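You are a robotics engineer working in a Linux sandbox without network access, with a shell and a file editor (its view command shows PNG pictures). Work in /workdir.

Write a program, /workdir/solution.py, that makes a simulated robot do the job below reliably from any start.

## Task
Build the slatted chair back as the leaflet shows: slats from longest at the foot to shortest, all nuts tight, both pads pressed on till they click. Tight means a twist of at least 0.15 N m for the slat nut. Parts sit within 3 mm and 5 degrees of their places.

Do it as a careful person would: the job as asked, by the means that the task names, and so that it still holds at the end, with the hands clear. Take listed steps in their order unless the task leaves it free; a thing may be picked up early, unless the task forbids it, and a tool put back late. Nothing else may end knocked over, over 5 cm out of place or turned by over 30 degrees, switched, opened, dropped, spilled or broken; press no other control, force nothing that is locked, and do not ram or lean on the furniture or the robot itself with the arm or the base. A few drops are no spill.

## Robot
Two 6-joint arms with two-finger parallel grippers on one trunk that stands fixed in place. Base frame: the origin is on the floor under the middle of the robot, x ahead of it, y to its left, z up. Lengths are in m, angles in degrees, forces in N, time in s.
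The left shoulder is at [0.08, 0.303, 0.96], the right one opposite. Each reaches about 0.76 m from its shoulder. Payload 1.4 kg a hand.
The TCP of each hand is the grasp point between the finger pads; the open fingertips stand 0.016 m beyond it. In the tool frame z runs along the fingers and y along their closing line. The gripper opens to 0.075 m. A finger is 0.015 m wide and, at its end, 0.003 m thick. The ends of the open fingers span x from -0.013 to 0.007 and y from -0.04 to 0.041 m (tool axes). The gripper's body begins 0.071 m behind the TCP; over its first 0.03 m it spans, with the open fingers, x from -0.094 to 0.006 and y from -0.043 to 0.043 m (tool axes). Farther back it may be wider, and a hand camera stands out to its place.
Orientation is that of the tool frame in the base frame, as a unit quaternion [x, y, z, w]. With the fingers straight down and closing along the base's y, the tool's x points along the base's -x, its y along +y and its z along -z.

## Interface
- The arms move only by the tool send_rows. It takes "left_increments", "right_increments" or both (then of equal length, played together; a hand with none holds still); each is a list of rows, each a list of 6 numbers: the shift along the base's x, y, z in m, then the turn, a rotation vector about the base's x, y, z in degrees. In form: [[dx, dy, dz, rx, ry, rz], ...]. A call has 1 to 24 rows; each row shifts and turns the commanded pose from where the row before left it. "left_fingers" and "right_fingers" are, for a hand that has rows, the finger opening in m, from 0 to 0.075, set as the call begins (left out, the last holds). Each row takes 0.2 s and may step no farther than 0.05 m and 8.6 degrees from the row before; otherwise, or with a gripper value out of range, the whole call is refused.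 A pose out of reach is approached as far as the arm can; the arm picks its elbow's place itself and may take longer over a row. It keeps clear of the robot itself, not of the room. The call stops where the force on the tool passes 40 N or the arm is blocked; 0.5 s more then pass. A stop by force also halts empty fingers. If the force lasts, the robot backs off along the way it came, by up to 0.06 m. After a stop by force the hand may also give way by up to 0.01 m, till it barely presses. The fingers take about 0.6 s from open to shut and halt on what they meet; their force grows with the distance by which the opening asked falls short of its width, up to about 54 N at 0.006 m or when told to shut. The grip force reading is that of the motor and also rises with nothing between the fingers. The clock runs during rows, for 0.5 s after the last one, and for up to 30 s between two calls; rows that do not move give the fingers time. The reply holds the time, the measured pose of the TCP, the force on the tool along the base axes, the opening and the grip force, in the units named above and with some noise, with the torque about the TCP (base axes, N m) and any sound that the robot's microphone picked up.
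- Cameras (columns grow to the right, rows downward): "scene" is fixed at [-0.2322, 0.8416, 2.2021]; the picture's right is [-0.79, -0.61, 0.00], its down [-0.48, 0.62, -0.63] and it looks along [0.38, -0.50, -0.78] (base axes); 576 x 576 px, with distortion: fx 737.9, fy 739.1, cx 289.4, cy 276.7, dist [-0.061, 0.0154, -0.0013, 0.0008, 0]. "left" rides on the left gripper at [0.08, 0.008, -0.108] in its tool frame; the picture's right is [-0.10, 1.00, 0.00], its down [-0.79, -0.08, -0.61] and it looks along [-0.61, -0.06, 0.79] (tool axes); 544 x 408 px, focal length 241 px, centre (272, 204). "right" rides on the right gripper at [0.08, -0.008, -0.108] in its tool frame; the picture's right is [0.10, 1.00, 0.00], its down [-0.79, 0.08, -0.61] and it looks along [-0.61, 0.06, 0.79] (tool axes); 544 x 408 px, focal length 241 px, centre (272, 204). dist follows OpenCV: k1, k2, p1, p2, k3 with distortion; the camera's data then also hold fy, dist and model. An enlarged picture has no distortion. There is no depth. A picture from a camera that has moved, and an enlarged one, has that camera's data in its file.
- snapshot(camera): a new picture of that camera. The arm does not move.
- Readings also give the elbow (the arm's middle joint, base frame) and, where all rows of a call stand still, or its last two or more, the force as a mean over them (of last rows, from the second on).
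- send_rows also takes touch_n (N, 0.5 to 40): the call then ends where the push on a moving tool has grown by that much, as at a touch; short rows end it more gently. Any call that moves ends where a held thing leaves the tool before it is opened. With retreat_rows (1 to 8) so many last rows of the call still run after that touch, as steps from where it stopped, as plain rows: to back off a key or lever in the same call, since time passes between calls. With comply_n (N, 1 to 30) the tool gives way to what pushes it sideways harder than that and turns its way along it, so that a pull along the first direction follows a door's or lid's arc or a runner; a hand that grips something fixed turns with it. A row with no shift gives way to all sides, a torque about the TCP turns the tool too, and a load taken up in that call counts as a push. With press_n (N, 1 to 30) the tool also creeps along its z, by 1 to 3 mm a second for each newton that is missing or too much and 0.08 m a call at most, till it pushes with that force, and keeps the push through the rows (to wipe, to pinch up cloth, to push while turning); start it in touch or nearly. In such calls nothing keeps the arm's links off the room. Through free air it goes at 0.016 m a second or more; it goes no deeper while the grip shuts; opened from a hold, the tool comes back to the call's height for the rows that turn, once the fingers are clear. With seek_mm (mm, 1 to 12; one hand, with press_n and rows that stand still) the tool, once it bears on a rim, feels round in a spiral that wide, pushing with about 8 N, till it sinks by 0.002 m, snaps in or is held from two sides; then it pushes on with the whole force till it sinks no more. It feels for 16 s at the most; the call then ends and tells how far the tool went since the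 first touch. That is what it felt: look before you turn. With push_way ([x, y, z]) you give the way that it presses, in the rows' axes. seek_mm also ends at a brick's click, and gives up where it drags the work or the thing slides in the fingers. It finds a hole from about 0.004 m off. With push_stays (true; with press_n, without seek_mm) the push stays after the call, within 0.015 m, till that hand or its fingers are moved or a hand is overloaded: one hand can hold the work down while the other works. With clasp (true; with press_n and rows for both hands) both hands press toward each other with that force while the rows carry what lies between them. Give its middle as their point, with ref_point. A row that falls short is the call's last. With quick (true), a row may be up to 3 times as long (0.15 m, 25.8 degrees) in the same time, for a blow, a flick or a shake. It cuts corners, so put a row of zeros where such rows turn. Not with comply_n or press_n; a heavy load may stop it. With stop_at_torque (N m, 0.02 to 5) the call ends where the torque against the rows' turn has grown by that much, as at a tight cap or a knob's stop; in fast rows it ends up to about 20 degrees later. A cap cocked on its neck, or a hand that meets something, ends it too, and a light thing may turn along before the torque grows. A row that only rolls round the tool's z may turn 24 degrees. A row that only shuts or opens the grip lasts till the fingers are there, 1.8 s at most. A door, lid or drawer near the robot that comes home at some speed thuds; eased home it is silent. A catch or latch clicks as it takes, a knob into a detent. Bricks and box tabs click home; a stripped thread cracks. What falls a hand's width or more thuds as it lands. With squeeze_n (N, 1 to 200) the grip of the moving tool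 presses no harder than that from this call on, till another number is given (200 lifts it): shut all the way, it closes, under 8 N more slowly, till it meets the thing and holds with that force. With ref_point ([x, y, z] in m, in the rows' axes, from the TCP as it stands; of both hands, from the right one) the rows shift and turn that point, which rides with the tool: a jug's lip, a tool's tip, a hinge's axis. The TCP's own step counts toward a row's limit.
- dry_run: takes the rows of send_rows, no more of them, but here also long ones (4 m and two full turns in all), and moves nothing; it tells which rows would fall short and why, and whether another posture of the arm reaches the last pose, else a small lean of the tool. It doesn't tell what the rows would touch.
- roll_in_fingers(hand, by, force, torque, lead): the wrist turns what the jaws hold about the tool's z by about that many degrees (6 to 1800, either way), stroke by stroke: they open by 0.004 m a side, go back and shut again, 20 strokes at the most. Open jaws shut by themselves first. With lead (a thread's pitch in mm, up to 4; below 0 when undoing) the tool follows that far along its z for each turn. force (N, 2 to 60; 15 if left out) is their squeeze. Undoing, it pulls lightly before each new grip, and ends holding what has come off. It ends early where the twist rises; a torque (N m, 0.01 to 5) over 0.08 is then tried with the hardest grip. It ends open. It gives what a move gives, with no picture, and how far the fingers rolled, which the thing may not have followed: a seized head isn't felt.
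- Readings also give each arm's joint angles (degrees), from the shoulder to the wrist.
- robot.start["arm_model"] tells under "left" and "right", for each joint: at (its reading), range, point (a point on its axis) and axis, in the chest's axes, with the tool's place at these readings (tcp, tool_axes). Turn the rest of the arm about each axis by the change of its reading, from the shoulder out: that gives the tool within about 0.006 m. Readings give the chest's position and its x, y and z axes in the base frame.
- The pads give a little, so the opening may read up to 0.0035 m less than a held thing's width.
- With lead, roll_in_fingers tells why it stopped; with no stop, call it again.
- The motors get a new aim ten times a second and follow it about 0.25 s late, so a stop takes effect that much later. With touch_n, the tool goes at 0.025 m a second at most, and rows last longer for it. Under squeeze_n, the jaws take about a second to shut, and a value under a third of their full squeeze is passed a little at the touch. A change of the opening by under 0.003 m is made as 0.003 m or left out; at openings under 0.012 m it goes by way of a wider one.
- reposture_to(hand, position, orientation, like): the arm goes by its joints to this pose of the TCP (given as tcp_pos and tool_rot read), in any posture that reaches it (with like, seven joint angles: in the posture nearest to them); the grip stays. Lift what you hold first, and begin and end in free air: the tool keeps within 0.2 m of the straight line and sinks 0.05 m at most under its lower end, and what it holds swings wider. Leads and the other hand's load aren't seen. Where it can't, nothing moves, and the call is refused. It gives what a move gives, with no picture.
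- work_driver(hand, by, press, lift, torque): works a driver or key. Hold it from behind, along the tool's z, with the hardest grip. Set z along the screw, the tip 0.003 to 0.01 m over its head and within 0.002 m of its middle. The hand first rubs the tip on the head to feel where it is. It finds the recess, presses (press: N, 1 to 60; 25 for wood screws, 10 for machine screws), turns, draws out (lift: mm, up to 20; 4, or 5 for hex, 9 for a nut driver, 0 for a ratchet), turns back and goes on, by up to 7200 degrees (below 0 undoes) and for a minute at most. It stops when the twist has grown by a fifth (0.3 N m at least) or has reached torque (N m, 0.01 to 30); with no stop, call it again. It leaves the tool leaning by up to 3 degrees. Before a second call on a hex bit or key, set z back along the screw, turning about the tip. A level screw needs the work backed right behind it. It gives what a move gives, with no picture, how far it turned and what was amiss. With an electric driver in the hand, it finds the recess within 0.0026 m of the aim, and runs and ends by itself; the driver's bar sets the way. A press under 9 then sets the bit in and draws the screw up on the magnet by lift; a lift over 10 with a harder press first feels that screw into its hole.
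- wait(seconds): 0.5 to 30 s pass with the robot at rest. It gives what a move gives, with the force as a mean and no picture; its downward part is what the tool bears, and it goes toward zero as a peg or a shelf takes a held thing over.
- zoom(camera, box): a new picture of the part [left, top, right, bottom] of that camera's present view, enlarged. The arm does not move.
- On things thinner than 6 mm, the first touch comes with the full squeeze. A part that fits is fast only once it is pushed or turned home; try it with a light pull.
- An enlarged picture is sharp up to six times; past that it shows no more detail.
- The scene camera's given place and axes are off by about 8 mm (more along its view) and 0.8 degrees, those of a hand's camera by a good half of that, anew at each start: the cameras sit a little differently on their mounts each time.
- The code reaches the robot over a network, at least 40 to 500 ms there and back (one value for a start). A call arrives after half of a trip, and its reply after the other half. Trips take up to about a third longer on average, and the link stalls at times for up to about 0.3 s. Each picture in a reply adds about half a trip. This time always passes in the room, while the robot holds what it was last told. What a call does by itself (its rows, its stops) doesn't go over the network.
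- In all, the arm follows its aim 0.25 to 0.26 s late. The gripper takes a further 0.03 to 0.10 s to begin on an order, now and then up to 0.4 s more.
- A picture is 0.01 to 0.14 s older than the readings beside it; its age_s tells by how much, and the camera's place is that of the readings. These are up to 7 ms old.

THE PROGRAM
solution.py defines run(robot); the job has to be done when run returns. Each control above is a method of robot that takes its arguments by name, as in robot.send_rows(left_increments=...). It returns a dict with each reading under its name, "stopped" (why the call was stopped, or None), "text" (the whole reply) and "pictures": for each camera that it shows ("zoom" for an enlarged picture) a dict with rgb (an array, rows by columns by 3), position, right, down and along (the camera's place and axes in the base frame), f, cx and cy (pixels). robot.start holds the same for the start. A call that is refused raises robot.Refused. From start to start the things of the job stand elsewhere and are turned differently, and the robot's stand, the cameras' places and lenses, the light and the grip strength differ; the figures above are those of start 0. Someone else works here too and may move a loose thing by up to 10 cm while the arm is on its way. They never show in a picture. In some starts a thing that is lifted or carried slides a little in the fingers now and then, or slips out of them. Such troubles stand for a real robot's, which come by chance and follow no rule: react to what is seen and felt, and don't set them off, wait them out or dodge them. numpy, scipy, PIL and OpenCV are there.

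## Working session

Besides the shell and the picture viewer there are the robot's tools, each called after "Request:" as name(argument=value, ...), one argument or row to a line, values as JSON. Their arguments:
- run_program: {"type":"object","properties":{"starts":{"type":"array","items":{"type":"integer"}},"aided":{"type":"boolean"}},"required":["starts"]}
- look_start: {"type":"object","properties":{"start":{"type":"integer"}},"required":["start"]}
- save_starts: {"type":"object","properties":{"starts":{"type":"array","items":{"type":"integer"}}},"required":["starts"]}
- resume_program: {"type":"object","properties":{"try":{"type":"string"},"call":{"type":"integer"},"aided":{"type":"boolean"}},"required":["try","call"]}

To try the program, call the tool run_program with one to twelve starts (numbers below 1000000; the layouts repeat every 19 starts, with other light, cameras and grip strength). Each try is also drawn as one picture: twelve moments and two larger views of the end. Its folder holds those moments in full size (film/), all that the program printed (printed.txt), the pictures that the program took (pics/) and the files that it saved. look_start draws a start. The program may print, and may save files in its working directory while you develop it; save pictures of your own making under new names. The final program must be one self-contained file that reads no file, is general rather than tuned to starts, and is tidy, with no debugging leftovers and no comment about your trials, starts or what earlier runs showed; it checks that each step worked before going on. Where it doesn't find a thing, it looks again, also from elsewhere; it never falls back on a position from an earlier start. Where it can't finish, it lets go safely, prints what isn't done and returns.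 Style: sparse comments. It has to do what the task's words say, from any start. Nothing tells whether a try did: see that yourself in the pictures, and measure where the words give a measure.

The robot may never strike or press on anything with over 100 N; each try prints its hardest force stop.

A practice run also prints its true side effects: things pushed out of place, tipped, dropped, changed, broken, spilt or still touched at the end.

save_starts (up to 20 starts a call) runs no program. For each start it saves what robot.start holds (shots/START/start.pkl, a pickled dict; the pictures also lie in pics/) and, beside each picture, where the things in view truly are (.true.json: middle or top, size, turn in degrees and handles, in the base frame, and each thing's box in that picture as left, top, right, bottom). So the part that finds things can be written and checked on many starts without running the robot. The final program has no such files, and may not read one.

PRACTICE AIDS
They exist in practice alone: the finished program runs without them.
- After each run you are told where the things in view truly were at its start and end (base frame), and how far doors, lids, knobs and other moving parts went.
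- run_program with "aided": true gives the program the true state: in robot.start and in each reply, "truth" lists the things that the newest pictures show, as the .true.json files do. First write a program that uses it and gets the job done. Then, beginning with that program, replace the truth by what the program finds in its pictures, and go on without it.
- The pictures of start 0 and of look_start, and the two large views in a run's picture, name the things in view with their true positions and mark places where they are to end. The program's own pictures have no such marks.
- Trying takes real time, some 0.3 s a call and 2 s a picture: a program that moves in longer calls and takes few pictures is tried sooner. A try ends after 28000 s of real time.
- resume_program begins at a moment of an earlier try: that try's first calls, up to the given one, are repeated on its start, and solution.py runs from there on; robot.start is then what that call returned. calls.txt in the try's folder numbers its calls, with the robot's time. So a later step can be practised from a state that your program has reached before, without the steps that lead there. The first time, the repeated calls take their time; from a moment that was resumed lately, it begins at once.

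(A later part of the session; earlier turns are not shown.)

View /workdir/tmp/a.png

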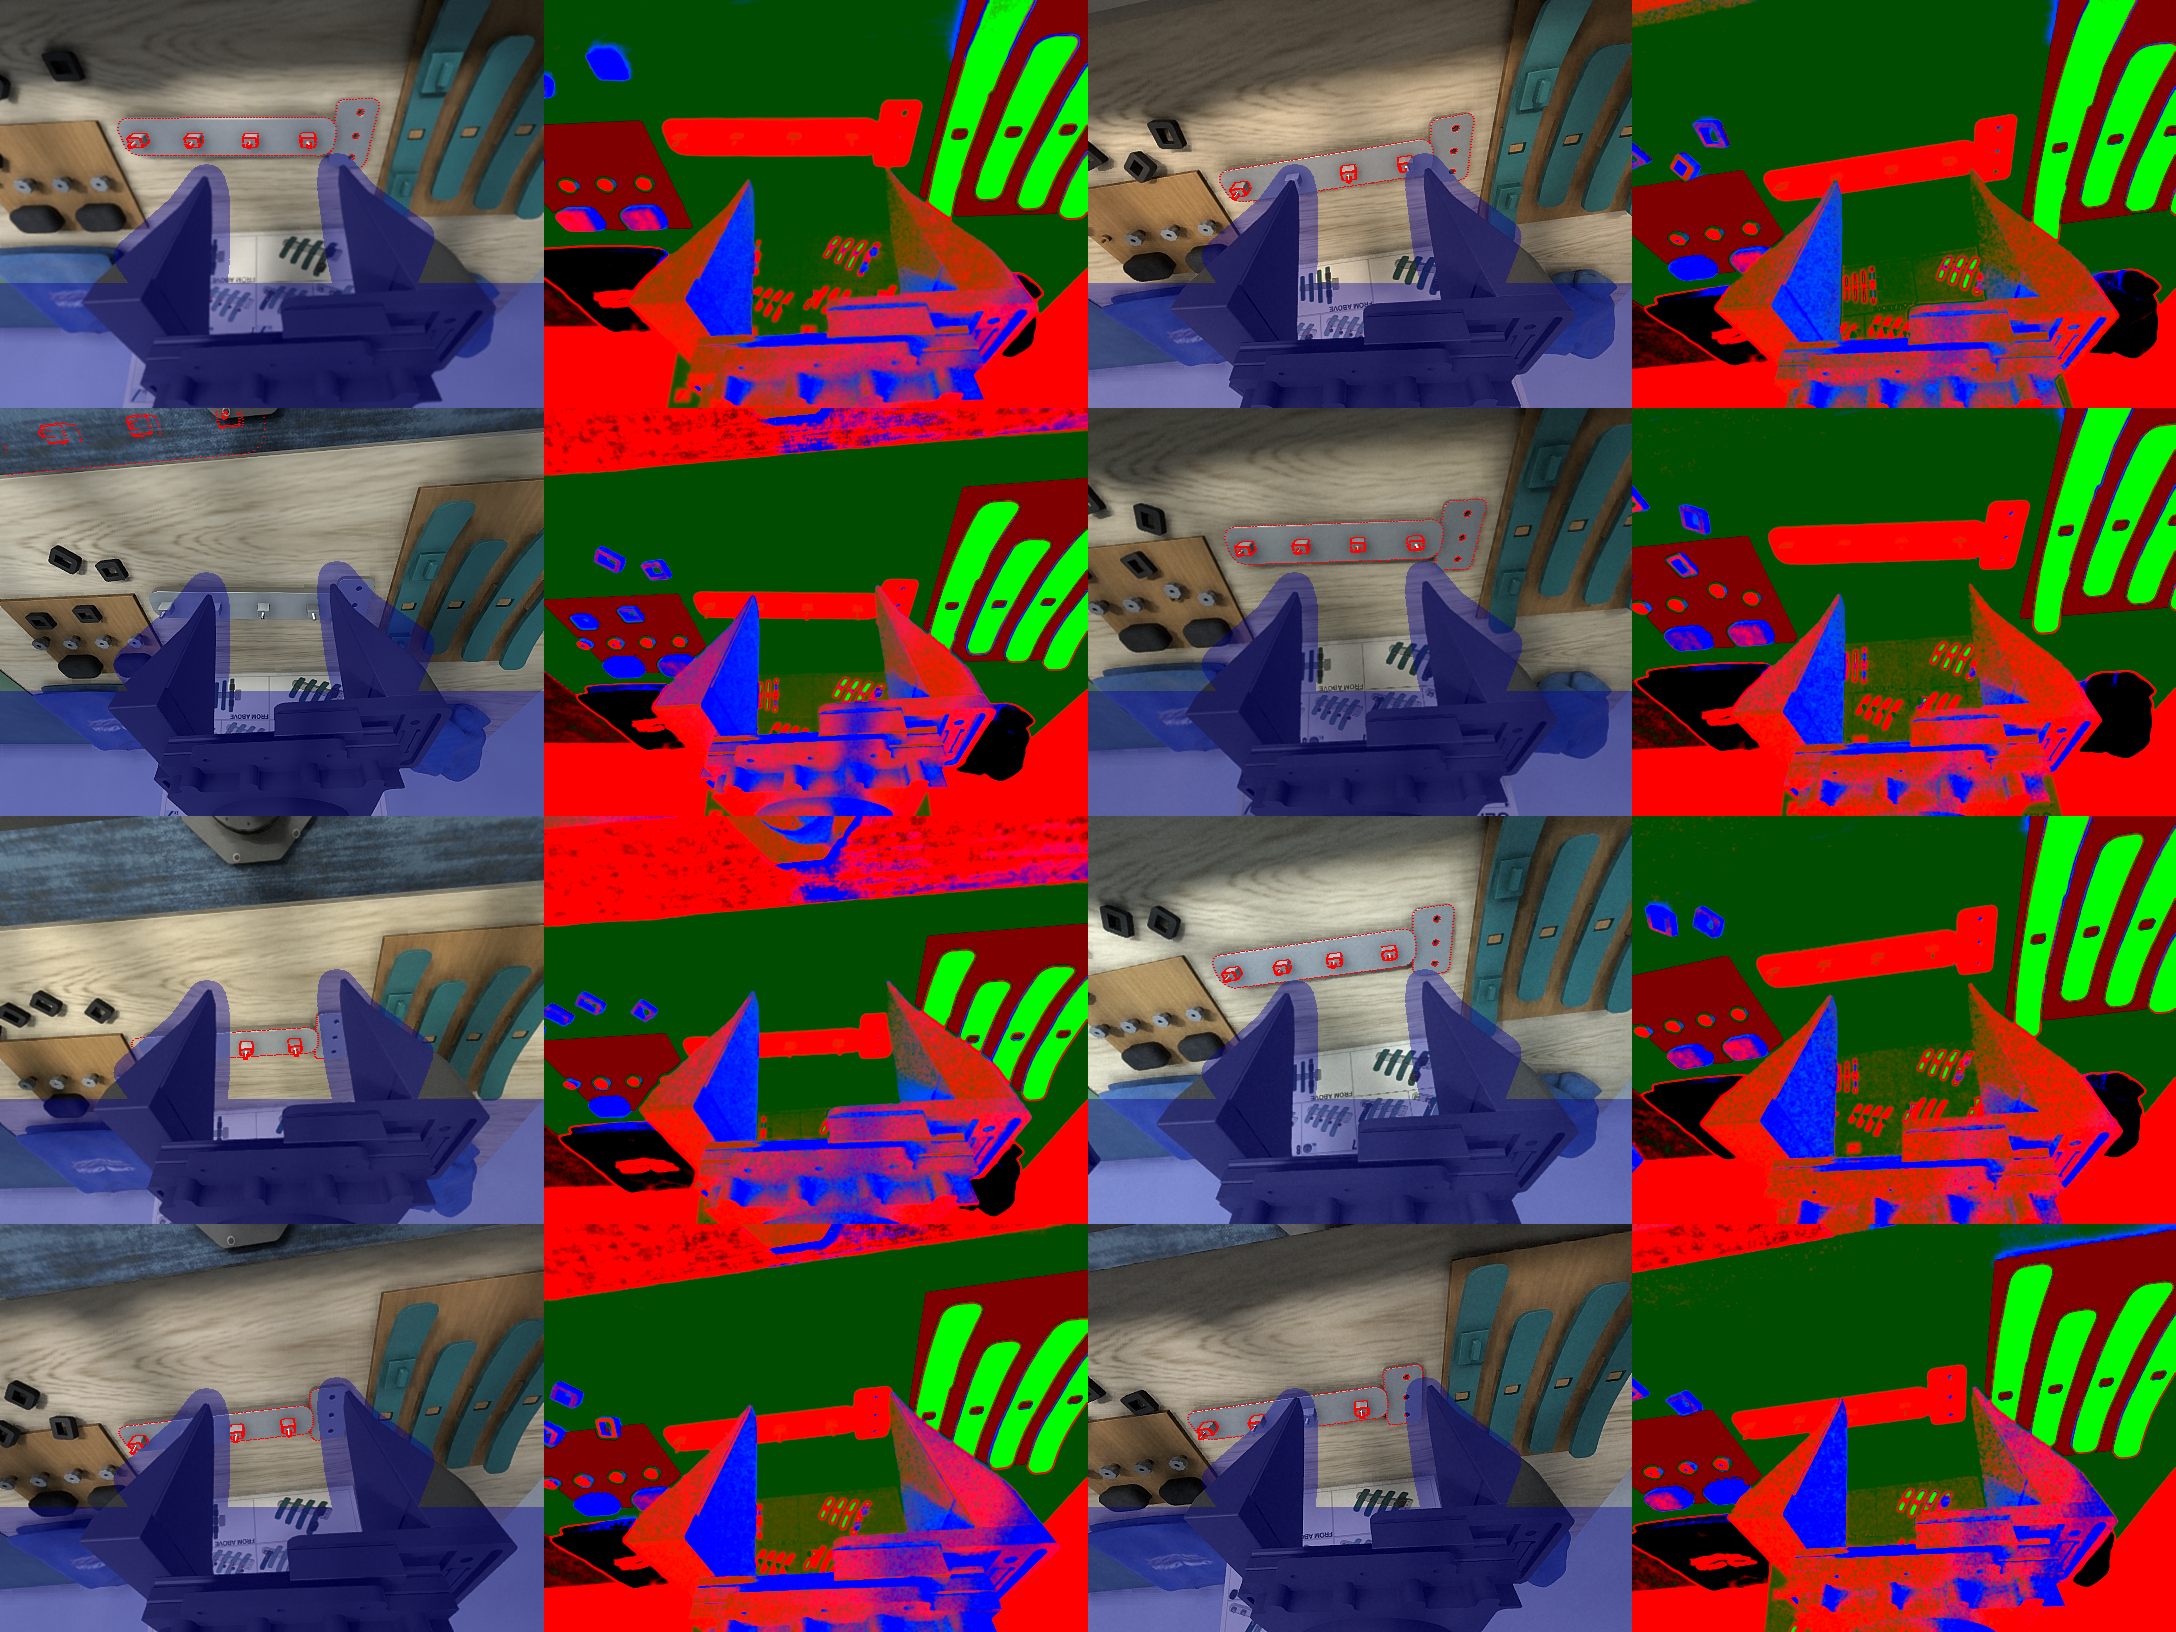

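```bash
cd /workdir && wc -l src/*.py dev/*.py && cat src/a_math.py src/b_shapes.py
```

```text
   84 src/a_math.py
  175 src/b_shapes.py
  191 src/c_vision.py
  226 src/d_arm.py
  131 src/e_parts.py
   97 src/f_job.py
   18 dev/cal12.py
   41 dev/e1.py
   25 dev/e2.py
   42 dev/e3.py
   56 dev/e4.py
   51 dev/e5.py
    5 dev/e6.py
   36 dev/errfit.py
   33 dev/errfit2.py
   34 dev/errfit3.py
   21 dev/fake.py
   43 dev/fitfinger.py
   41 dev/fitparts.py
   49 dev/fitparts2.py
   28 dev/fitspine.py
   49 dev/kin.py
   34 dev/lib.py
   57 dev/lib0.py
   15 dev/rec.py
   90 dev/sfm.py
   12 dev/util.py
  207 dev/vis.py
 1891 total
import itertools
from dataclasses import dataclass

import cv2
import numpy as np
from scipy.spatial import ConvexHull
from scipy.spatial.transform import Rotation

MM = 1e-3
DEG = np.pi / 180
UP = np.array([0., 0., 1.])


def rot(v):
    return cv2.Rodrigues(np.array(v, float))[0]


def rotvec(R):
    return Rotation.from_matrix(R).as_rotvec()


def unit(v):
    return v / (np.linalg.norm(v, axis=-1, keepdims=True) + 1e-12)


def pose(R=np.eye(3), p=(0, 0, 0)):
    T = np.eye(4)
    T[:3, :3], T[:3, 3] = R, p
    return T


def shift(x=0, y=0, z=0):
    return pose(p=np.array([x, y, z]) * MM)


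def turn(x=0, y=0, z=0):
    return pose(rot(np.array([x, y, z]) * DEG))


def inv(T):
    return pose(T[:3, :3].T, -T[:3, :3].T @ T[:3, 3])


def move(T, P):
    return P @ T[:3, :3].T + T[:3, 3]


def nudge(T, x):
    """T shifted by x[:3] and turned about its own origin by x[3:], both in the parent's axes."""
    return pose(rot(x[3:6]) @ T[:3, :3], T[:3, 3] + x[:3])


def gap(A, B):
    """The nudge that takes B to A."""
    return np.r_[A[:3, 3] - B[:3, 3], rotvec(A[:3, :3] @ B[:3, :3].T)]


def norm(v):
    return float(np.linalg.norm(v))


def heading(T):
    return np.arctan2(T[1, 0] - T[0, 1], T[0, 0] + T[1, 1]) / DEG


def slope(T):
    return np.arccos(np.clip(T[2, 2], -1, 1)) / DEG


def level(T):
    return pose(p=T[:3, 3]) @ turn(z=heading(T))


def down(yaw=0, tilt=0, lean=0):
    """Fingers down; tilt swings their tips forward, lean along the closing line."""
    return turn(z=yaw) @ turn(x=lean) @ turn(y=180 - tilt)


def spread(R, mm, deg):
    """Covariance of a pose from its deviations along the axes R."""
    B = np.kron(np.eye(2), R[:3, :3])
    return B @ np.diag(np.r_[np.ones(3) * mm * MM, np.ones(3) * deg * DEG] ** 2) @ B.T


def ring(w, h, r, z, at=(0, 0), n=5):
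    """A rounded rectangle, anticlockwise."""
    a = (np.arange(4)[:, None] + np.linspace(0, 1, n)).ravel() * np.pi / 2
    corners = np.repeat([[1, 1], [-1, 1], [-1, -1], [1, -1]], n, 0) * [w / 2 - r, h / 2 - r]
    return np.c_[corners + r * np.c_[np.cos(a), np.sin(a)] + at, np.full(4 * n, z)]


def circle(r, z, at=(0, 0), n=20, lobes=0):
    a = np.arange(n) * 2 * np.pi / n
    r = r - lobes * np.cos(8 * a)
    return np.c_[r * np.cos(a) + at[0], r * np.sin(a) + at[1], np.full(n, z)]


class Shape:
    """The edges of a thing and the convex solids that hide them; built in mm, kept in m."""
    NONE, OUTLINE, CREASE, CORNER = range(4)

    def __init__(self, step):
        self.step, self.rows, self.solids, self.holes = step, [], [], []

    def edge(self, a, b, n1, n2, kind, through=-1, step=None):
        n = max(1, int(norm(b - a) / (step or self.step) + .3))
        for t in (np.arange(n) + .5) / n:
            self.rows.append(np.r_[(a + t * (b - a)) * MM, unit(b - a), n1, n2, kind, through])

    def loft(self, rings, kinds, sides=True, step=None, solid=True):
        R = np.array(rings, float)
        E = np.roll(R, -1, 1) - R
        N = unit(np.cross(E[:-1] + E[1:], R[1:] - R[:-1]))
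        for i, kind in enumerate(kinds):
            for j in range(R.shape[1] if kind else 0):
                below = N[i - 1, j] if i else UP if kind == self.CORNER else -UP
                self.edge(R[i, j], R[i, j] + E[i, j], N[i, j] if i < len(N) else UP, below, kind, step=step)
        for i, j in np.ndindex(N.shape[:2] if sides else 0):
            if norm(R[i + 1, j] - R[i, j]) > 3:
                self.edge(R[i, j], R[i + 1, j], N[i, j], N[i, j - 1], self.OUTLINE)
        if solid:
            self.solid(R.reshape(-1, 3))

    def solid(self, points):
        self.solids.append((np.unique(ConvexHull(points * MM).equations.round(6), axis=0), points * MM))

    def hole(self, top, bottom=None):
        N = unit(np.cross(UP, np.roll(top, -1, 0) - top))
        for j in range(len(top)):
            self.edge(top[j - 1], top[j], UP, N[j - 1], self.CREASE, -2)
            if bottom is not None:
                self.edge(bottom[j - 1], bottom[j], N[j - 1], -UP, self.OUTLINE, len(self.holes))
        self.holes.append((top * MM, N))

    def finish(self, inside=(), outside=()):
        """inside and outside are points that have, and have not, the thing's colour."""
        A = np.array(self.rows)
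        self.P, self.D, self.N1, self.N2 = A[:, :3], A[:, 3:6], A[:, 6:9], A[:, 9:12]
        self.kind, self.through = A[:, 12], A[:, 13]
        self.inside, self.outside = np.array(inside) * MM, np.array(outside) * MM
        return self

    def hides(self, eye, P, grow=-.3):
        hidden = np.zeros(len(P), bool)
        for planes, _ in self.solids:
            rate = (eye - P) @ planes[:, :3].T
            t = (grow * MM - P @ planes[:, :3].T - planes[:, 3]) / np.where(np.abs(rate) < 1e-9, 1e-9, rate)
            hidden |= np.where(rate < -1e-9, t, 0).max(1).clip(0) < np.where(rate >= -1e-9, t, 1).min(1).clip(None, 1)
        return hidden

    def visible(self, eye):
        ray = unit(eye - self.P)
        a, b = (ray * self.N1).sum(1), (ray * self.N2).sum(1)
        seen = np.where(self.kind == self.CORNER, np.minimum(a, b) > .05,
                        (a * b < 0) | ((self.kind == self.CREASE) & (np.minimum(a, b) > 0)))
        plain = np.where(seen & (self.through == -1))[0]
        seen[plain] = ~self.hides(eye, self.P[plain])
        for k, (top, N) in enumerate(self.holes):
            i = np.where(seen & (self.through == k))[0]
            mouth = self.P[i] + ray[i] * ((top[0, 2] - self.P[i, 2]) / ray[i, 2])[:, None]
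            seen[i] = ((mouth[:, None] - top) * N).sum(2).min(1) > .5 * MM
        return seen


POSTS = -88.5 + 80 * np.arange(4)
BAR_TOP, POST_TOP, STUD_TOP, FOOT_TOP = 16, 35.2, 49.3, 10
BUFFER_HEIGHT, SLAT_HEIGHT, KEY_FOOT, KEY_TOP, KEY_AT = 12, 6.6, 18.3, 28, 75


def spine_shape():
    s = Shape(2)
    s.loft([ring(309.8, 56.3, 20, z, (26.6, 0), 7) for z in (0, BAR_TOP)], [s.NONE, s.CREASE], False, 4)
    s.loft([ring(56, 100.3, 10, z, (-153.5, 0)) for z in (0, FOOT_TOP)], [s.NONE, s.CREASE], False, 4)
    for y in (-33, 0, 33):
        s.hole(circle(4.35, FOOT_TOP, (-158.5, y), 10))
    for x in POSTS:
        s.loft([ring(19.8, 13.8, 2, BAR_TOP, (x, 0), 3), ring(19.8, 13.8, 2, POST_TOP - 1, (x, 0), 3),
                ring(17.8, 11.8, 1, POST_TOP, (x, 0), 3)], [s.CORNER, s.CREASE, s.CREASE])
        s.loft([circle(r, z, (x, 0), 12) for r, z in ((2.73, POST_TOP), (2.73, STUD_TOP - 1), (1.83, STUD_TOP))],
               [s.NONE, s.OUTLINE, s.CREASE])
    between = [(x, y) for x in POSTS[:3] + 40 for y in (-1, 1)]
    return s.finish([(x, 15 * y, BAR_TOP) for x, y in between] + [(x, y, FOOT_TOP) for x in (-172, -142) for y in (-40, 40)],
                    [(x, 42 * y, BAR_TOP) for x, y in between] + [(x, y, FOOT_TOP) for x in (172, 142) for y in (-42, 42)])


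def buffer_shape():
    s = Shape(1.5)
    s.loft([ring(36.1, 32.1, 4.75, z) for z in (0, 11.6)], [s.OUTLINE, s.CREASE])
    s.hole(ring(21.7, 15.5, 1, 11.6, n=2), ring(21.5, 15.4, 1, 0, n=2))
    return s.finish(ring(29, 24, 6, 12, n=3), ring(54, 50, 16, 6, n=3))


def nut_shape():
    s = Shape(1.5)
    s.loft([circle(r, z, n=48, lobes=.64) for r, z in ((12.8, 4.7), (12.8, 13.44), (12.24, 14))],
           [s.OUTLINE, s.CREASE, s.CREASE], False, solid=False)
    s.solid(np.vstack([circle(12.2, z) for z in (4.7, 13.4)]))
    s.hole(circle(4, 14, n=14))
    s.hole(circle(3.5, 13.4, n=14))
    return s.finish(circle(8, 14, n=12), circle(22, 9, n=12))


def pad_shape():
    s = Shape(2.5)
    rings = [ring(70, 47.9, 15.2, 0), ring(74, 52.5, 17.3, 13.6)]
    for a in np.radians([0, 25, 50, 70, 90]):
        inset = 9.8 * (1 - np.cos(a))
        rings.append(ring(74 - 2 * inset, 52.5 - 2 * inset, 17.3 - .8 * inset, 18.5 + 10.5 * np.sin(a)))
    s.loft(rings, [s.OUTLINE, s.CREASE] + [s.OUTLINE] * 5)
    return s.finish(np.vstack([ring(58, 38, 14, 26, n=3), circle(5, 29, n=6)]), ring(100, 78, 30, 14, n=3))


def bow(x):
    """How far a slat has risen at x from its middle."""
    return 15.3 * (np.maximum(np.abs(x) - 31, 0) / 100) ** 2


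def slat_shape(length, keys):
    s, end = Shape(4), length / 2 - 12.8
    quarter = np.array([(x, 20) for x in np.linspace(0, end, 9)[:-1]]
                       + [(end + 12.8 * np.sin(a), 7.2 + 12.8 * np.cos(a)) for a in np.linspace(0, np.pi / 2, 5)])
    half = np.vstack([quarter, quarter[:0:-1] * [1, -1]])
    rim = np.vstack([half, -half])[::-1]
    rim = np.c_[rim, bow(rim[:, 0])]
    for a, b in zip(rim, np.roll(rim, -1, 0)):
        x = (a[0] + b[0]) / 2
        out, top = unit(np.cross(b - a, UP)), unit(np.array([bow(x - .5) - bow(x + .5), 0, 1]))
        s.edge(a + SLAT_HEIGHT * UP, b + SLAT_HEIGHT * UP, top, out, s.CREASE, -2)
        s.edge(a, b, out, -top, s.OUTLINE, -2)
    for low, high in itertools.pairwise(np.array([-1, -.55, -.2, .2, .55, 1]) * length / 2):
        s.solid(np.array([(x, y, bow(x) + z) for x in (low, high) for y in (-20, 20) for z in (0, SLAT_HEIGHT)]))
    s.step = 1.5
    s.hole(ring(15, 20.9, 1, SLAT_HEIGHT, n=2), ring(15, 20.9, 1, 0, n=2))
    for x in keys:
        s.loft([ring(39.2, 31.7, 2, z, (x, 0), 2) for z in (5, KEY_FOOT)], [s.NONE, s.CREASE], False)
        s.loft([ring(23.8, 10, 1.5, KEY_FOOT, (x, 0), 2), ring(23.8, 10, 1.5, KEY_TOP - 1.5, (x, 0), 2),
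                ring(20.8, 7, 1, KEY_TOP, (x, 0), 2)], [s.CORNER, s.CREASE, s.CREASE])
    on = lambda xs: [(way * x, y, bow(x) + SLAT_HEIGHT) for x in xs for way in (-1, 1) for y in (-6, 6)]
    return s.finish(on([20, 40, length / 2 - 9]), on([length / 2 + 10]))


def finger_pieces(width):
    """The convex pieces of both fingers in the tool frame, each as two rings."""
    sections = ((-45, -50, 11, 3, 17.9), (-14.4, -29.2, 8.1, 0, 6.9), (16, -6, 6.1, 0, 2.74))
    pieces = []
    for side in (-1, 1):
        rings = [np.array([(x, side * (width / 2 + y), z) for x, y in ((x0, y0), (x1, y0), (x1, y1), (x0, y1))])[::side]
                 for z, x0, x1, y0, y1 in sections]
        pieces += [rings[:2], rings[1:]]
    return pieces


def fingers_shape(width):
    s = Shape(1.5)
    for k, rings in enumerate(finger_pieces(width)):
        s.loft(rings, [s.NONE, s.OUTLINE if k % 2 else s.NONE])
    return s.finish()
```

```bash
cd /workdir && cat src/c_vision.py src/d_arm.py
```

```text
def ramp(x, a, b):
    return np.clip((x - a) / (b - a), 0, 1)


class View:
    """One picture, with the camera's true pose as far as it is known."""

    def __init__(self, picture, arm):
        self.rgb = np.asarray(picture['rgb']).astype(np.float32)
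        self.f, self.centre = picture['f'], np.array([picture['cx'], picture['cy']]) - .5
        self.size = np.array(self.rgb.shape[1::-1])
        self.smooth = cv2.GaussianBlur(np.sqrt(self.rgb + 4), (0, 0), .8)
        self.T, self.q, self.play = arm.camera(), arm.q, arm.play
        self.cover(arm.eye, arm.width, arm.eye_doubt)

    def cover(self, eye, width, margin):
        """Mask the gripper's body and, unless margin is None, its fingers."""
        self.mask = np.zeros(self.rgb.shape[:2], np.uint8)
        for rings in finger_pieces(width) if margin is not None else []:
            outline = cv2.convexHull(self.project(move(inv(eye), np.vstack(rings) * MM)).round().astype(np.int32))
            cv2.fillConvexPoly(self.mask, outline, 1)
            cv2.polylines(self.mask, [outline], True, 1, int(2 * margin * self.f / 130 + 3))
        self.mask[max(0, int(self.centre[1] + .33 * self.f)):] = 1

    def sort_colours(self, wood):
        """Rate each pixel against the table's colour; returns that colour as this picture shows it."""
        logs = np.log(cv2.GaussianBlur(self.rgb, (0, 0), .7) + 4)
        tint = np.dstack([logs[..., 2] - logs[..., 0], logs[..., 1] - logs[..., 0], logs[..., 1]])
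        bright = tint[(self.mask == 0) & (tint[..., 2] > np.percentile(tint[..., 2], 50))]
        for width in (.2, .1):
            like = bright[(np.abs(bright[:, :2] - wood[:2]) < width).all(1)]
            if len(like) > 3000:
                wood = np.median(like, 0)
        cool, green, light = np.moveaxis(tint - wood, 2, 0)
        self.colour = {
            'grey': ramp(cool, .1, .22) * ramp(green - .5 * cool, .2, .1) * ramp(cool, .75, .6) * ramp(light, -1.3, -1),
            'teal': ramp(green, .35, .55) * ramp(cool - green, .45, .3) * ramp(cool - green, -.15, -.03),
            'black': ramp(light, -.85, -1.35) * ramp(cool, -.3, -.1) * ramp(green, .5, .35),
            'board': ramp(cool, -.18, -.3),
            'table': ramp(np.abs(cool), .25, .15) * ramp(green, .2, .1) * ramp(light, -1.8, -1.4)}
        return wood

    def project(self, P):
        return self.f * P[..., :2] / np.maximum(P[..., 2:], 1e-3) + self.centre

    def free(self, uv, margin=3):
        inside = ((uv >= margin) & (uv < self.size - 1 - margin)).all(-1)
        ij = np.clip(uv, 0, self.size - 1).round().astype(int)
        return inside & (self.mask[ij[..., 1], ij[..., 0]] == 0)

    def sample(self, uv, image=None):
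        uv = uv.astype(np.float32)
        return cv2.remap(self.smooth if image is None else image, uv[..., 0], uv[..., 1], cv2.INTER_LINEAR,
                         borderMode=cv2.BORDER_REPLICATE)

    def probe(self, colour, P):
        """How much the world points P have this colour, and which of them are in sight."""
        uv = self.project(move(inv(self.T), P))
        return self.sample(uv.reshape(-1, uv.shape[-2], 2), self.colour[colour]).reshape(uv.shape[:-1]), self.free(uv, 1)

    @staticmethod
    def strength(step):
        grey = step.mean(-1)
        return np.sqrt(grey ** 2 + 3 * ((step - grey[..., None]) ** 2).sum(-1))

    def steps_across(self, uv, normal, reach, keep=4):
        """The strongest steps in colour along each normal: their offsets in pixels and their strengths."""
        line = uv[:, None] + np.arange(-reach - 1, reach + 2)[:, None] * normal[:, None]
        along = normal[:, None, ::-1] * [1, -1]
        colours = sum(self.sample(line + t * along) for t in (-1.5, 0, 1.5)) / 3
        g = self.strength(colours[:, 2:] - colours[:, :-2]) * self.free(line[:, 1:-1], 1)
        before, here, after = g[:, :-2], g[:, 1:-1], g[:, 2:]
        peak = np.where((here >= before) & (here > after) & (before > 0) & (after > 0), here, 0)
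        fine = np.clip(.5 * (before - after) / np.minimum(before - 2 * here + after, -1e-6), -.5, .5)
        k = np.argsort(-peak, 1)[:, :keep]
        return k + 1 - reach + np.take_along_axis(fine, k, 1), np.take_along_axis(peak, k, 1)

    def hidden(self, P, others, grow=1):
        hidden = np.zeros(len(P), bool)
        for shape, T in others:
            hidden[~hidden] = shape.hides(move(inv(T), self.T[:3, 3]), move(inv(T), P[~hidden]), grow)
        return hidden

    def edges(self, shape, T, others=()):
        """The edge points in sight of a shape at T: their indices, pixels, normals and pixels per mm."""
        C = inv(self.T) @ T
        i = np.where(shape.visible(inv(C)[:3, 3]))[0]
        P = move(C, shape.P[i])
        uv, scale = self.project(P), self.f * MM / np.maximum(P[:, 2], .02)
        along = self.project(P + shape.D[i] @ C[:3, :3].T * MM) - uv
        ok = self.free(uv) & (P[:, 2] > .02) & (np.linalg.norm(along, axis=1) > .2 * scale)
        ok[ok] = ~self.hidden(move(T, shape.P[i[ok]]), others)
        return i[ok], uv[ok], unit(along[ok])[:, ::-1] * [1, -1], scale[ok]


@dataclass
class Fit:
    T: np.ndarray
    information: np.ndarray
    score: float
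    count: int


def fit(views, shape, T, prior, others=(), reaches=(3, 2, 1)):
    """Lay a shape's edges onto the pictures, starting from the pose T, whose covariance is prior."""
    guess, weight = T, np.linalg.inv(prior)
    for reach in reaches:
        found = []
        for view in views:
            i, uv, normal, scale = view.edges(shape, T, others)
            if len(i) > 2:
                offset, g = view.steps_across(uv, normal, int(min(60, 3 + 1.3 * reach * scale.max())))
                g = g ** 2 / (g ** 2 + .25 ** 2) * np.sqrt(g / (g.max(1, keepdims=True) + 1e-6))
                found.append((view, i, normal, (uv * normal).sum(1)[:, None] + offset, g, scale))
        if not found:
            return Fit(guess, np.zeros((6, 6)), 0, 0)
        for width in reach * np.array([.6, .5, .4, .35, .3, .25]):
            H, b, hits = np.zeros((6, 6)), np.zeros(6), []
            for view, i, normal, target, g, scale in found:
                world = move(T, shape.P[i])
                P = move(inv(view.T), world)
                miss = target - (view.project(P) * normal).sum(1)[:, None]
                w = g * np.exp(-.5 * (miss / np.hypot(width * scale, .6)[:, None]) ** 2)
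                w /= w.sum(1, keepdims=True) + .15
                G = np.c_[normal, -(normal * P[:, :2]).sum(1) / P[:, 2]] * (view.f / P[:, 2:]) @ view.T[:3, :3].T
                J = np.c_[G, np.cross(world - T[:3, 3], G)]
                trust = .25 / (np.hypot(.15 * scale, .4) ** 2 + (.3 * width * scale) ** 2)
                H += (J.T * (trust * w.sum(1))) @ J
                b += J.T @ (trust * (w * miss).sum(1))
                hits.append(w.sum(1))
            T = nudge(T, np.linalg.solve(H + weight, b - weight @ gap(T, guess)))
    hits = np.concatenate(hits)
    return Fit(T, H, float(hits.mean()), len(hits))


def slide(view, shape, poses, reach, others=()):
    """Slide each pose across the picture by up to reach mm onto the edges there; best first."""
    found = []
    for T in poses:
        i, uv, normal, scale = view.edges(shape, T, others)
        if len(i) < 12:
            continue
        some = np.linspace(0, len(i) - 1, min(len(i), 160)).astype(int)
        scale = np.median(scale)
        pitch = max(1., .6 * scale, reach * scale / 16)
        span = int(reach * scale / pitch) + 1
        shifts = np.mgrid[-span:span + 1, -span:span + 1].reshape(2, -1).T * pitch
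        uv, step = uv[some] + shifts[:, None], max(1.2, .8 * pitch) * normal[some]
        g = view.strength(view.sample(uv + step) - view.sample(uv - step)) ** 2
        score = np.where(view.free(uv, 1), g / (g + .8 ** 2), .2).mean(1)
        found.append((score.max(), pose(p=view.T[:3, :2] @ shifts[np.argmax(score)] * MM / scale) @ T))
    return [T for _, T in sorted(found, key=lambda entry: -entry[0])]


def colour_match(view, kind, T, others=()):
    """How well the colours in and round a thing at T agree with it, from 0 to 1."""
    shares = []
    for points, wanted in ((kind.shape.inside, 1), (kind.shape.outside, 0)):
        P = move(T, points)
        value, seen = view.probe(kind.colour, P)
        seen &= ~view.hidden(P, others)
        shares.append(1 - np.abs(value[seen] - wanted).mean() if seen.sum() > 1 else .7)
    return min(shares[0], shares[1] + .15)


def patches(view, kind, table, most):
    """Poses on the table at which a patch of the right colour and outline lies."""
    cell = 2 if kind.size[0] < 100 else 3
    grid = np.mgrid[100:760:cell, -800:800:cell] * MM
    value, seen = view.probe(kind.colour, np.dstack([*grid, np.full(grid[0].shape, table + kind.middle * MM)]))
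    value, seen = value * seen, seen.astype(np.float32)
    half = int(norm(kind.size) / 2 + 14) // cell
    x, y = np.mgrid[-half:half + 1, -half:half + 1] * cell
    scores, yaws = [], np.arange(0, min(kind.period, 180), 45 if kind.size[0] < 40 else 15 if kind.size[0] < 100 else 4)
    for yaw in yaws * DEG:
        beyond = np.maximum(np.abs(x * np.cos(yaw) + y * np.sin(yaw)) - kind.size[0] / 2,
                            np.abs(y * np.cos(yaw) - x * np.sin(yaw)) - kind.size[1] / 2)
        means = []
        for zone in (beyond < -2, (beyond > 5) & (beyond < 13)):
            kernel = zone.astype(np.float32) / zone.sum()
            means.append(cv2.filter2D(value, -1, kernel) / np.maximum(cv2.filter2D(seen, -1, kernel), .7))
        scores.append(means[0] - means[1])
    best, which, poses = np.max(scores, 0), np.argmax(scores, 0), []
    while len(poses) < most and best.max() > .25:
        i, j = np.unravel_index(np.argmax(best), best.shape)
        poses.append(pose(p=[*grid[:, i, j], table + kind.rest * MM]) @ turn(z=yaws[which[i, j]]))
        apart = move(inv(poses[-1]), np.dstack([*grid, grid[0]]))[..., :2] / MM
        best[(np.abs(apart) < .75 * np.array(kind.size)).all(2)] = 0
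    return poses


class Trouble(Exception):
    """A step did not work."""


class Chain:
    """The arm as its motors read it."""

    def __init__(self, start, hand):
        model, chest = start['arm_model'][hand], np.round(start['chest position'], 3)
        self.used = [j for j, axis in enumerate(model['axis']) if np.any(axis)]
        self.at = np.radians(model['at'])[self.used]
        self.low, self.high = np.radians(model['range'])[self.used].T
        self.point = np.array(model['point'])[self.used] + chest
        self.axis = unit(np.array(model['axis'])[self.used])
        self.tool = pose(Rotation.from_matrix(np.array(model['tool_axes']).T).as_matrix(), model['tcp'] + chest)

    def forward(self, q, jacobian=False):
        R, t, points, axes = np.eye(3), np.zeros(3), [], []
        for p, a, angle in zip(self.point, self.axis, q - self.at):
            points.append(R @ p + t)
            axes.append(R @ a)
            R = R @ rot(a * angle)
            t = points[-1] - R @ p
        T = pose(R, t) @ self.tool
        return (T, np.c_[np.cross(axes, T[:3, 3] - points), axes].T) if jacobian else T

    def solve(self, T, q):
        for k in range(20):
            F, J = self.forward(q, True)
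            e = gap(T, F)
            if np.abs(e).max() < 1e-6:
                return q
            d = J.T @ np.linalg.solve(J @ J.T + 1e-7 * np.eye(6), e)
            q = q + d * min(1, .6 / np.abs(d).max())
            if q[2] < 20 * DEG and k > 4:
                break
            q[2] = max(q[2], 20 * DEG)
        return None


class Arm:
    BASE, JOINTS, MOUNT, SLACK = (slice(k, k + 6) for k in range(0, 24, 6))
    USUAL = np.r_[np.zeros(18), np.array([.12, 0, 0, 0, .12, .12]) * DEG]
    SPREAD = np.r_[[8 * MM] * 3, [1 * DEG] * 3, [2.5 * DEG] * 6, [5 * MM] * 3, [.6 * DEG] * 3,
                   np.array([.06, .02, .02, .03, .06, .06]) * DEG]

    def __init__(self, link, name):
        self.link, self.name, self.chain = link, name, Chain(link.reply, name)
        self.side = 1 if name == 'left' else -1
        self.mount = shift(80, 8 * self.side, -108) @ turn(z=5.6 * self.side) @ turn(y=-37.74) @ turn(z=90)
        self.eye, self.eye_doubt = self.mount.copy(), 8
        self.errors, self.wood = self.USUAL.copy(), np.array([-.25, -.07, 5.])
        self.q, self.aim = self.chain.at.copy(), self.chain.at.copy()
        self.play, self.way = np.zeros(6), np.zeros(6)
        self.bias, self.lag = np.zeros(6), np.array([.27, 1.1, .6, .55, .55, .5]) * DEG
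        self.doubt = np.tile(np.diag([.3, .25]) ** 2, (6, 1, 1))
        self.held = self.grip = None
        self.read(link.reply)

    def read(self, reply):
        def value(key):
            return np.array(reply[f'{self.name}_{key}'])
        self.note(pose(Rotation.from_quat(value('tool_rot')).as_matrix(), value('tcp_pos')),
                  np.radians(value('joint angles'))[self.chain.used], .06)
        self.width = float(value('gripper_width')) / MM
        self.force = np.array(reply.get(f'{self.name}_mean force', value('ft_force')))

    def note(self, T, q, trust):
        """Take the joint angles from the read pose T and the rough angles q."""
        F, J = self.chain.forward(q, True)
        W = np.repeat([.1 * MM, .05 * DEG], 3) ** -2.
        q = q + np.linalg.solve((J.T * W) @ J + np.eye(6) / (trust * DEG) ** 2, J.T @ (W * gap(T, F)))
        self.q, self.play = q, np.clip(self.play + (q - self.q) / (.12 * DEG), -1, 1)

    def camera(self, q=None, play=None, errors=None):
        q, play = (self.q, self.play) if q is None else (q, play)
        x = self.errors if errors is None else errors
        flange = self.chain.forward(q + x[self.JOINTS] - x[self.SLACK] * play)
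        return nudge(np.eye(4), x[self.BASE]) @ flange @ self.mount @ nudge(np.eye(4), x[self.MOUNT])

    def tool(self, q=None):
        return self.camera(q, self.play) @ inv(self.eye)

    def joints(self, T, near=None, margin=0):
        """The motor angles that truly put the tool at T; None if it is out of reach."""
        x, chain = self.errors, self.chain
        flange = inv(nudge(np.eye(4), x[self.BASE])) @ T @ self.eye @ inv(self.mount @ nudge(np.eye(4), x[self.MOUNT]))
        offset = x[self.JOINTS] - x[self.SLACK] * self.play
        if near is None:
            dx, dy = (flange @ shift(z=-200))[:2, 3] - chain.point[0, :2]
            swing = np.arctan2(dy, dx) / DEG
            roll = (heading(flange @ turn(y=180)) - swing + 180) % 360 - 180
            if abs(roll) > 135 or np.hypot(dx, dy) > .6:
                return None
            near = np.radians([-swing * self.side, 45, 75, 60, 90, roll * self.side])
        q = chain.solve(flange, near + offset)
        if q is None:
            return None
        q, room = q - offset, (1.5 + margin) * DEG
        inside = (q > chain.low + room).all() and (q < chain.high - room).all()
        return q if inside and q[2] > (27 + 2 * margin) * DEG else None

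    def picture(self, call, **arguments):
        pictures = getattr(self.link.robot, call)(camera=self.name, **arguments)['pictures']
        picture = pictures['zoom' if call == 'zoom' else self.name]
        axes = Rotation.from_matrix(np.c_[picture['right'], picture['down'], picture['along']]).as_matrix()
        self.note(pose(axes, picture['position']) @ inv(self.mount), self.q, .3)
        return View(picture, self)

    def snapshot(self):
        view = self.picture('snapshot')
        self.wood = view.sort_colours(self.wood)
        return view

    def zoom(self, wide, point, radius):
        P = move(inv(self.camera()), point)
        half = wide.size * np.clip(radius * MM * wide.f / max(P[2], .02) / wide.size[1], 1 / 12, 1 / 2.5)
        middle = np.clip(wide.project(P), half, wide.size - half)
        return self.picture('zoom', box=[int(v) for v in np.r_[middle - half, middle + half]])

    def look(self, point, radius):
        wide = self.snapshot()
        return [wide, self.zoom(wide, point, radius)]

    def send(self, aims, fingers=None, **options):
        frames = [self.chain.forward(q) for q in [self.aim, *aims]]
        rows = [(gap(B, A) / np.repeat([1, DEG], 3)).tolist() for A, B in itertools.pairwise(frames)]
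        if fingers is not None:
            options[f'{self.name}_fingers'] = float(np.clip(fingers * MM, 0, .075))
        self.aim = np.array(aims[-1])
        reply = self.link.call('send_rows', **{f'{self.name}_increments': rows}, **options)
        if reply['stopped'] or 'out of reach' in reply['text']:
            self.forget()
            return False
        return True

    def rest(self, rows=3, **options):
        return self.send([self.aim] * rows, **options)

    def steps(self, a, b, mm):
        e = gap(self.chain.forward(b), self.chain.forward(a))
        size = max(norm(e[:3]) / MM, norm(e[3:]) / DEG * 5, np.abs(b - a).max() / DEG * 3.5)
        n = max(1, int(np.ceil(size / mm)))
        return [a + (b - a) * (k + 1) / n for k in range(n)]

    def follow(self, path, speed=38, still=3, free=True, **options):
        """Run through the joint angles of path, aiming beyond them by as much as friction holds each joint back."""
        aims, last = [self.aim], self.q
        for q in path:
            moving = np.abs(q - last) > .03 * DEG
            self.way = np.where(moving, np.sign(q - last), self.way)
            ahead = self.bias + self.lag * self.way * np.where(moving, 1, .6)
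            if np.abs(last + ahead - aims[-1]).max() > .6 * DEG:
                aims += self.steps(aims[-1], last + ahead, 38)
            aims += self.steps(aims[-1], q + ahead, speed)
            before, last = last, q
        aims = aims[1:] + aims[-1:] * still
        if not all(self.send(aims[k:k + 24], **options) for k in range(0, len(aims), 24)):
            return False
        if free and still > 1:
            self.learn(before)
        return True

    def learn(self, before):
        """Update each joint's friction and sag from where it came to rest."""
        for j in np.where((self.q - before) * self.way > .1 * DEG)[0]:
            h, P = np.array([1, self.way[j]]), self.doubt[j] + np.diag([.04, .015]) ** 2
            gain = P @ h / (h @ P @ h + .2 ** 2)
            self.doubt[j] = P - np.outer(gain, h @ P)
            miss = self.aim[j] - self.q[j] - self.bias[j] - self.lag[j] * self.way[j]
            self.bias[j] += gain[0] * miss
            self.lag[j] = np.clip(self.lag[j] + gain[1] * miss, .1 * DEG, 3 * DEG)

    def forget(self):
        """The robot has changed its own aim."""
        self.aim = self.q + self.bias
        self.doubt[:, 0, 0] += .8 ** 2

    def line(self, start, T):
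        """Joint angles along the straight line from the angles start to the pose T."""
        end = self.joints(T)
        if end is None:
            raise Trouble(f'the {self.name} hand does not reach')
        first, path = self.tool(start), []
        n = int(max(norm(T[:3, 3] - first[:3, 3]) / .075, np.abs(end - start).max() / (21 * DEG))) + 1
        for t in np.arange(1, n) / n:
            q = start + t * (end - start)
            straight = self.joints(pose(self.tool(q)[:3, :3], first[:3, 3] + t * (T - first)[:3, 3]), q)
            path.append(q if straight is None else straight)
        return path + [end]

    def go(self, *poses, **options):
        path = [self.q]
        for T in poses:
            path += self.line(path[-1], T)
        return self.follow(path[1:], **options)

    def trim(self, T, grip=np.eye(4), within=.4):
        """Bring the point grip of the tool over T with small turns of the wrist alone."""
        for _ in range(6):
            here = self.tool() @ grip
            e = gap(T, here)[[0, 1, 5]]
            if norm(e[:2]) < within * MM and abs(e[2]) < .7 * DEG:
                return
            J = np.array([gap(self.tool(self.q + 1e-3 * d) @ grip, here)[[0, 1, 5]] for d in np.eye(6)[3:]]).T / 1e-3
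            step = np.r_[0, 0, 0, np.clip(np.linalg.solve(J, e), -2 * DEG, 2 * DEG)]
            moving = np.abs(step) > np.array([1, 1, 1, .17 * within, .17 * within, .5]) * DEG
            way = np.sign(step)
            further = np.maximum(way * self.aim + np.clip(np.abs(step), .1 * DEG, .3 * DEG),
                                 way * (self.q + step + self.bias) + self.lag)
            self.way = np.where(moving, way, self.way)
            self.send([np.where(moving, way * further, self.aim)] * 3)


class Link:
    def __init__(self, robot):
        self.robot, self.reply = robot, robot.start
        self.arms = [Arm(self, name) for name in ('left', 'right')]

    def call(self, name, **arguments):
        self.reply = getattr(self.robot, name)(**arguments)
        for arm in self.arms:
            arm.read(self.reply)
        return self.reply
```

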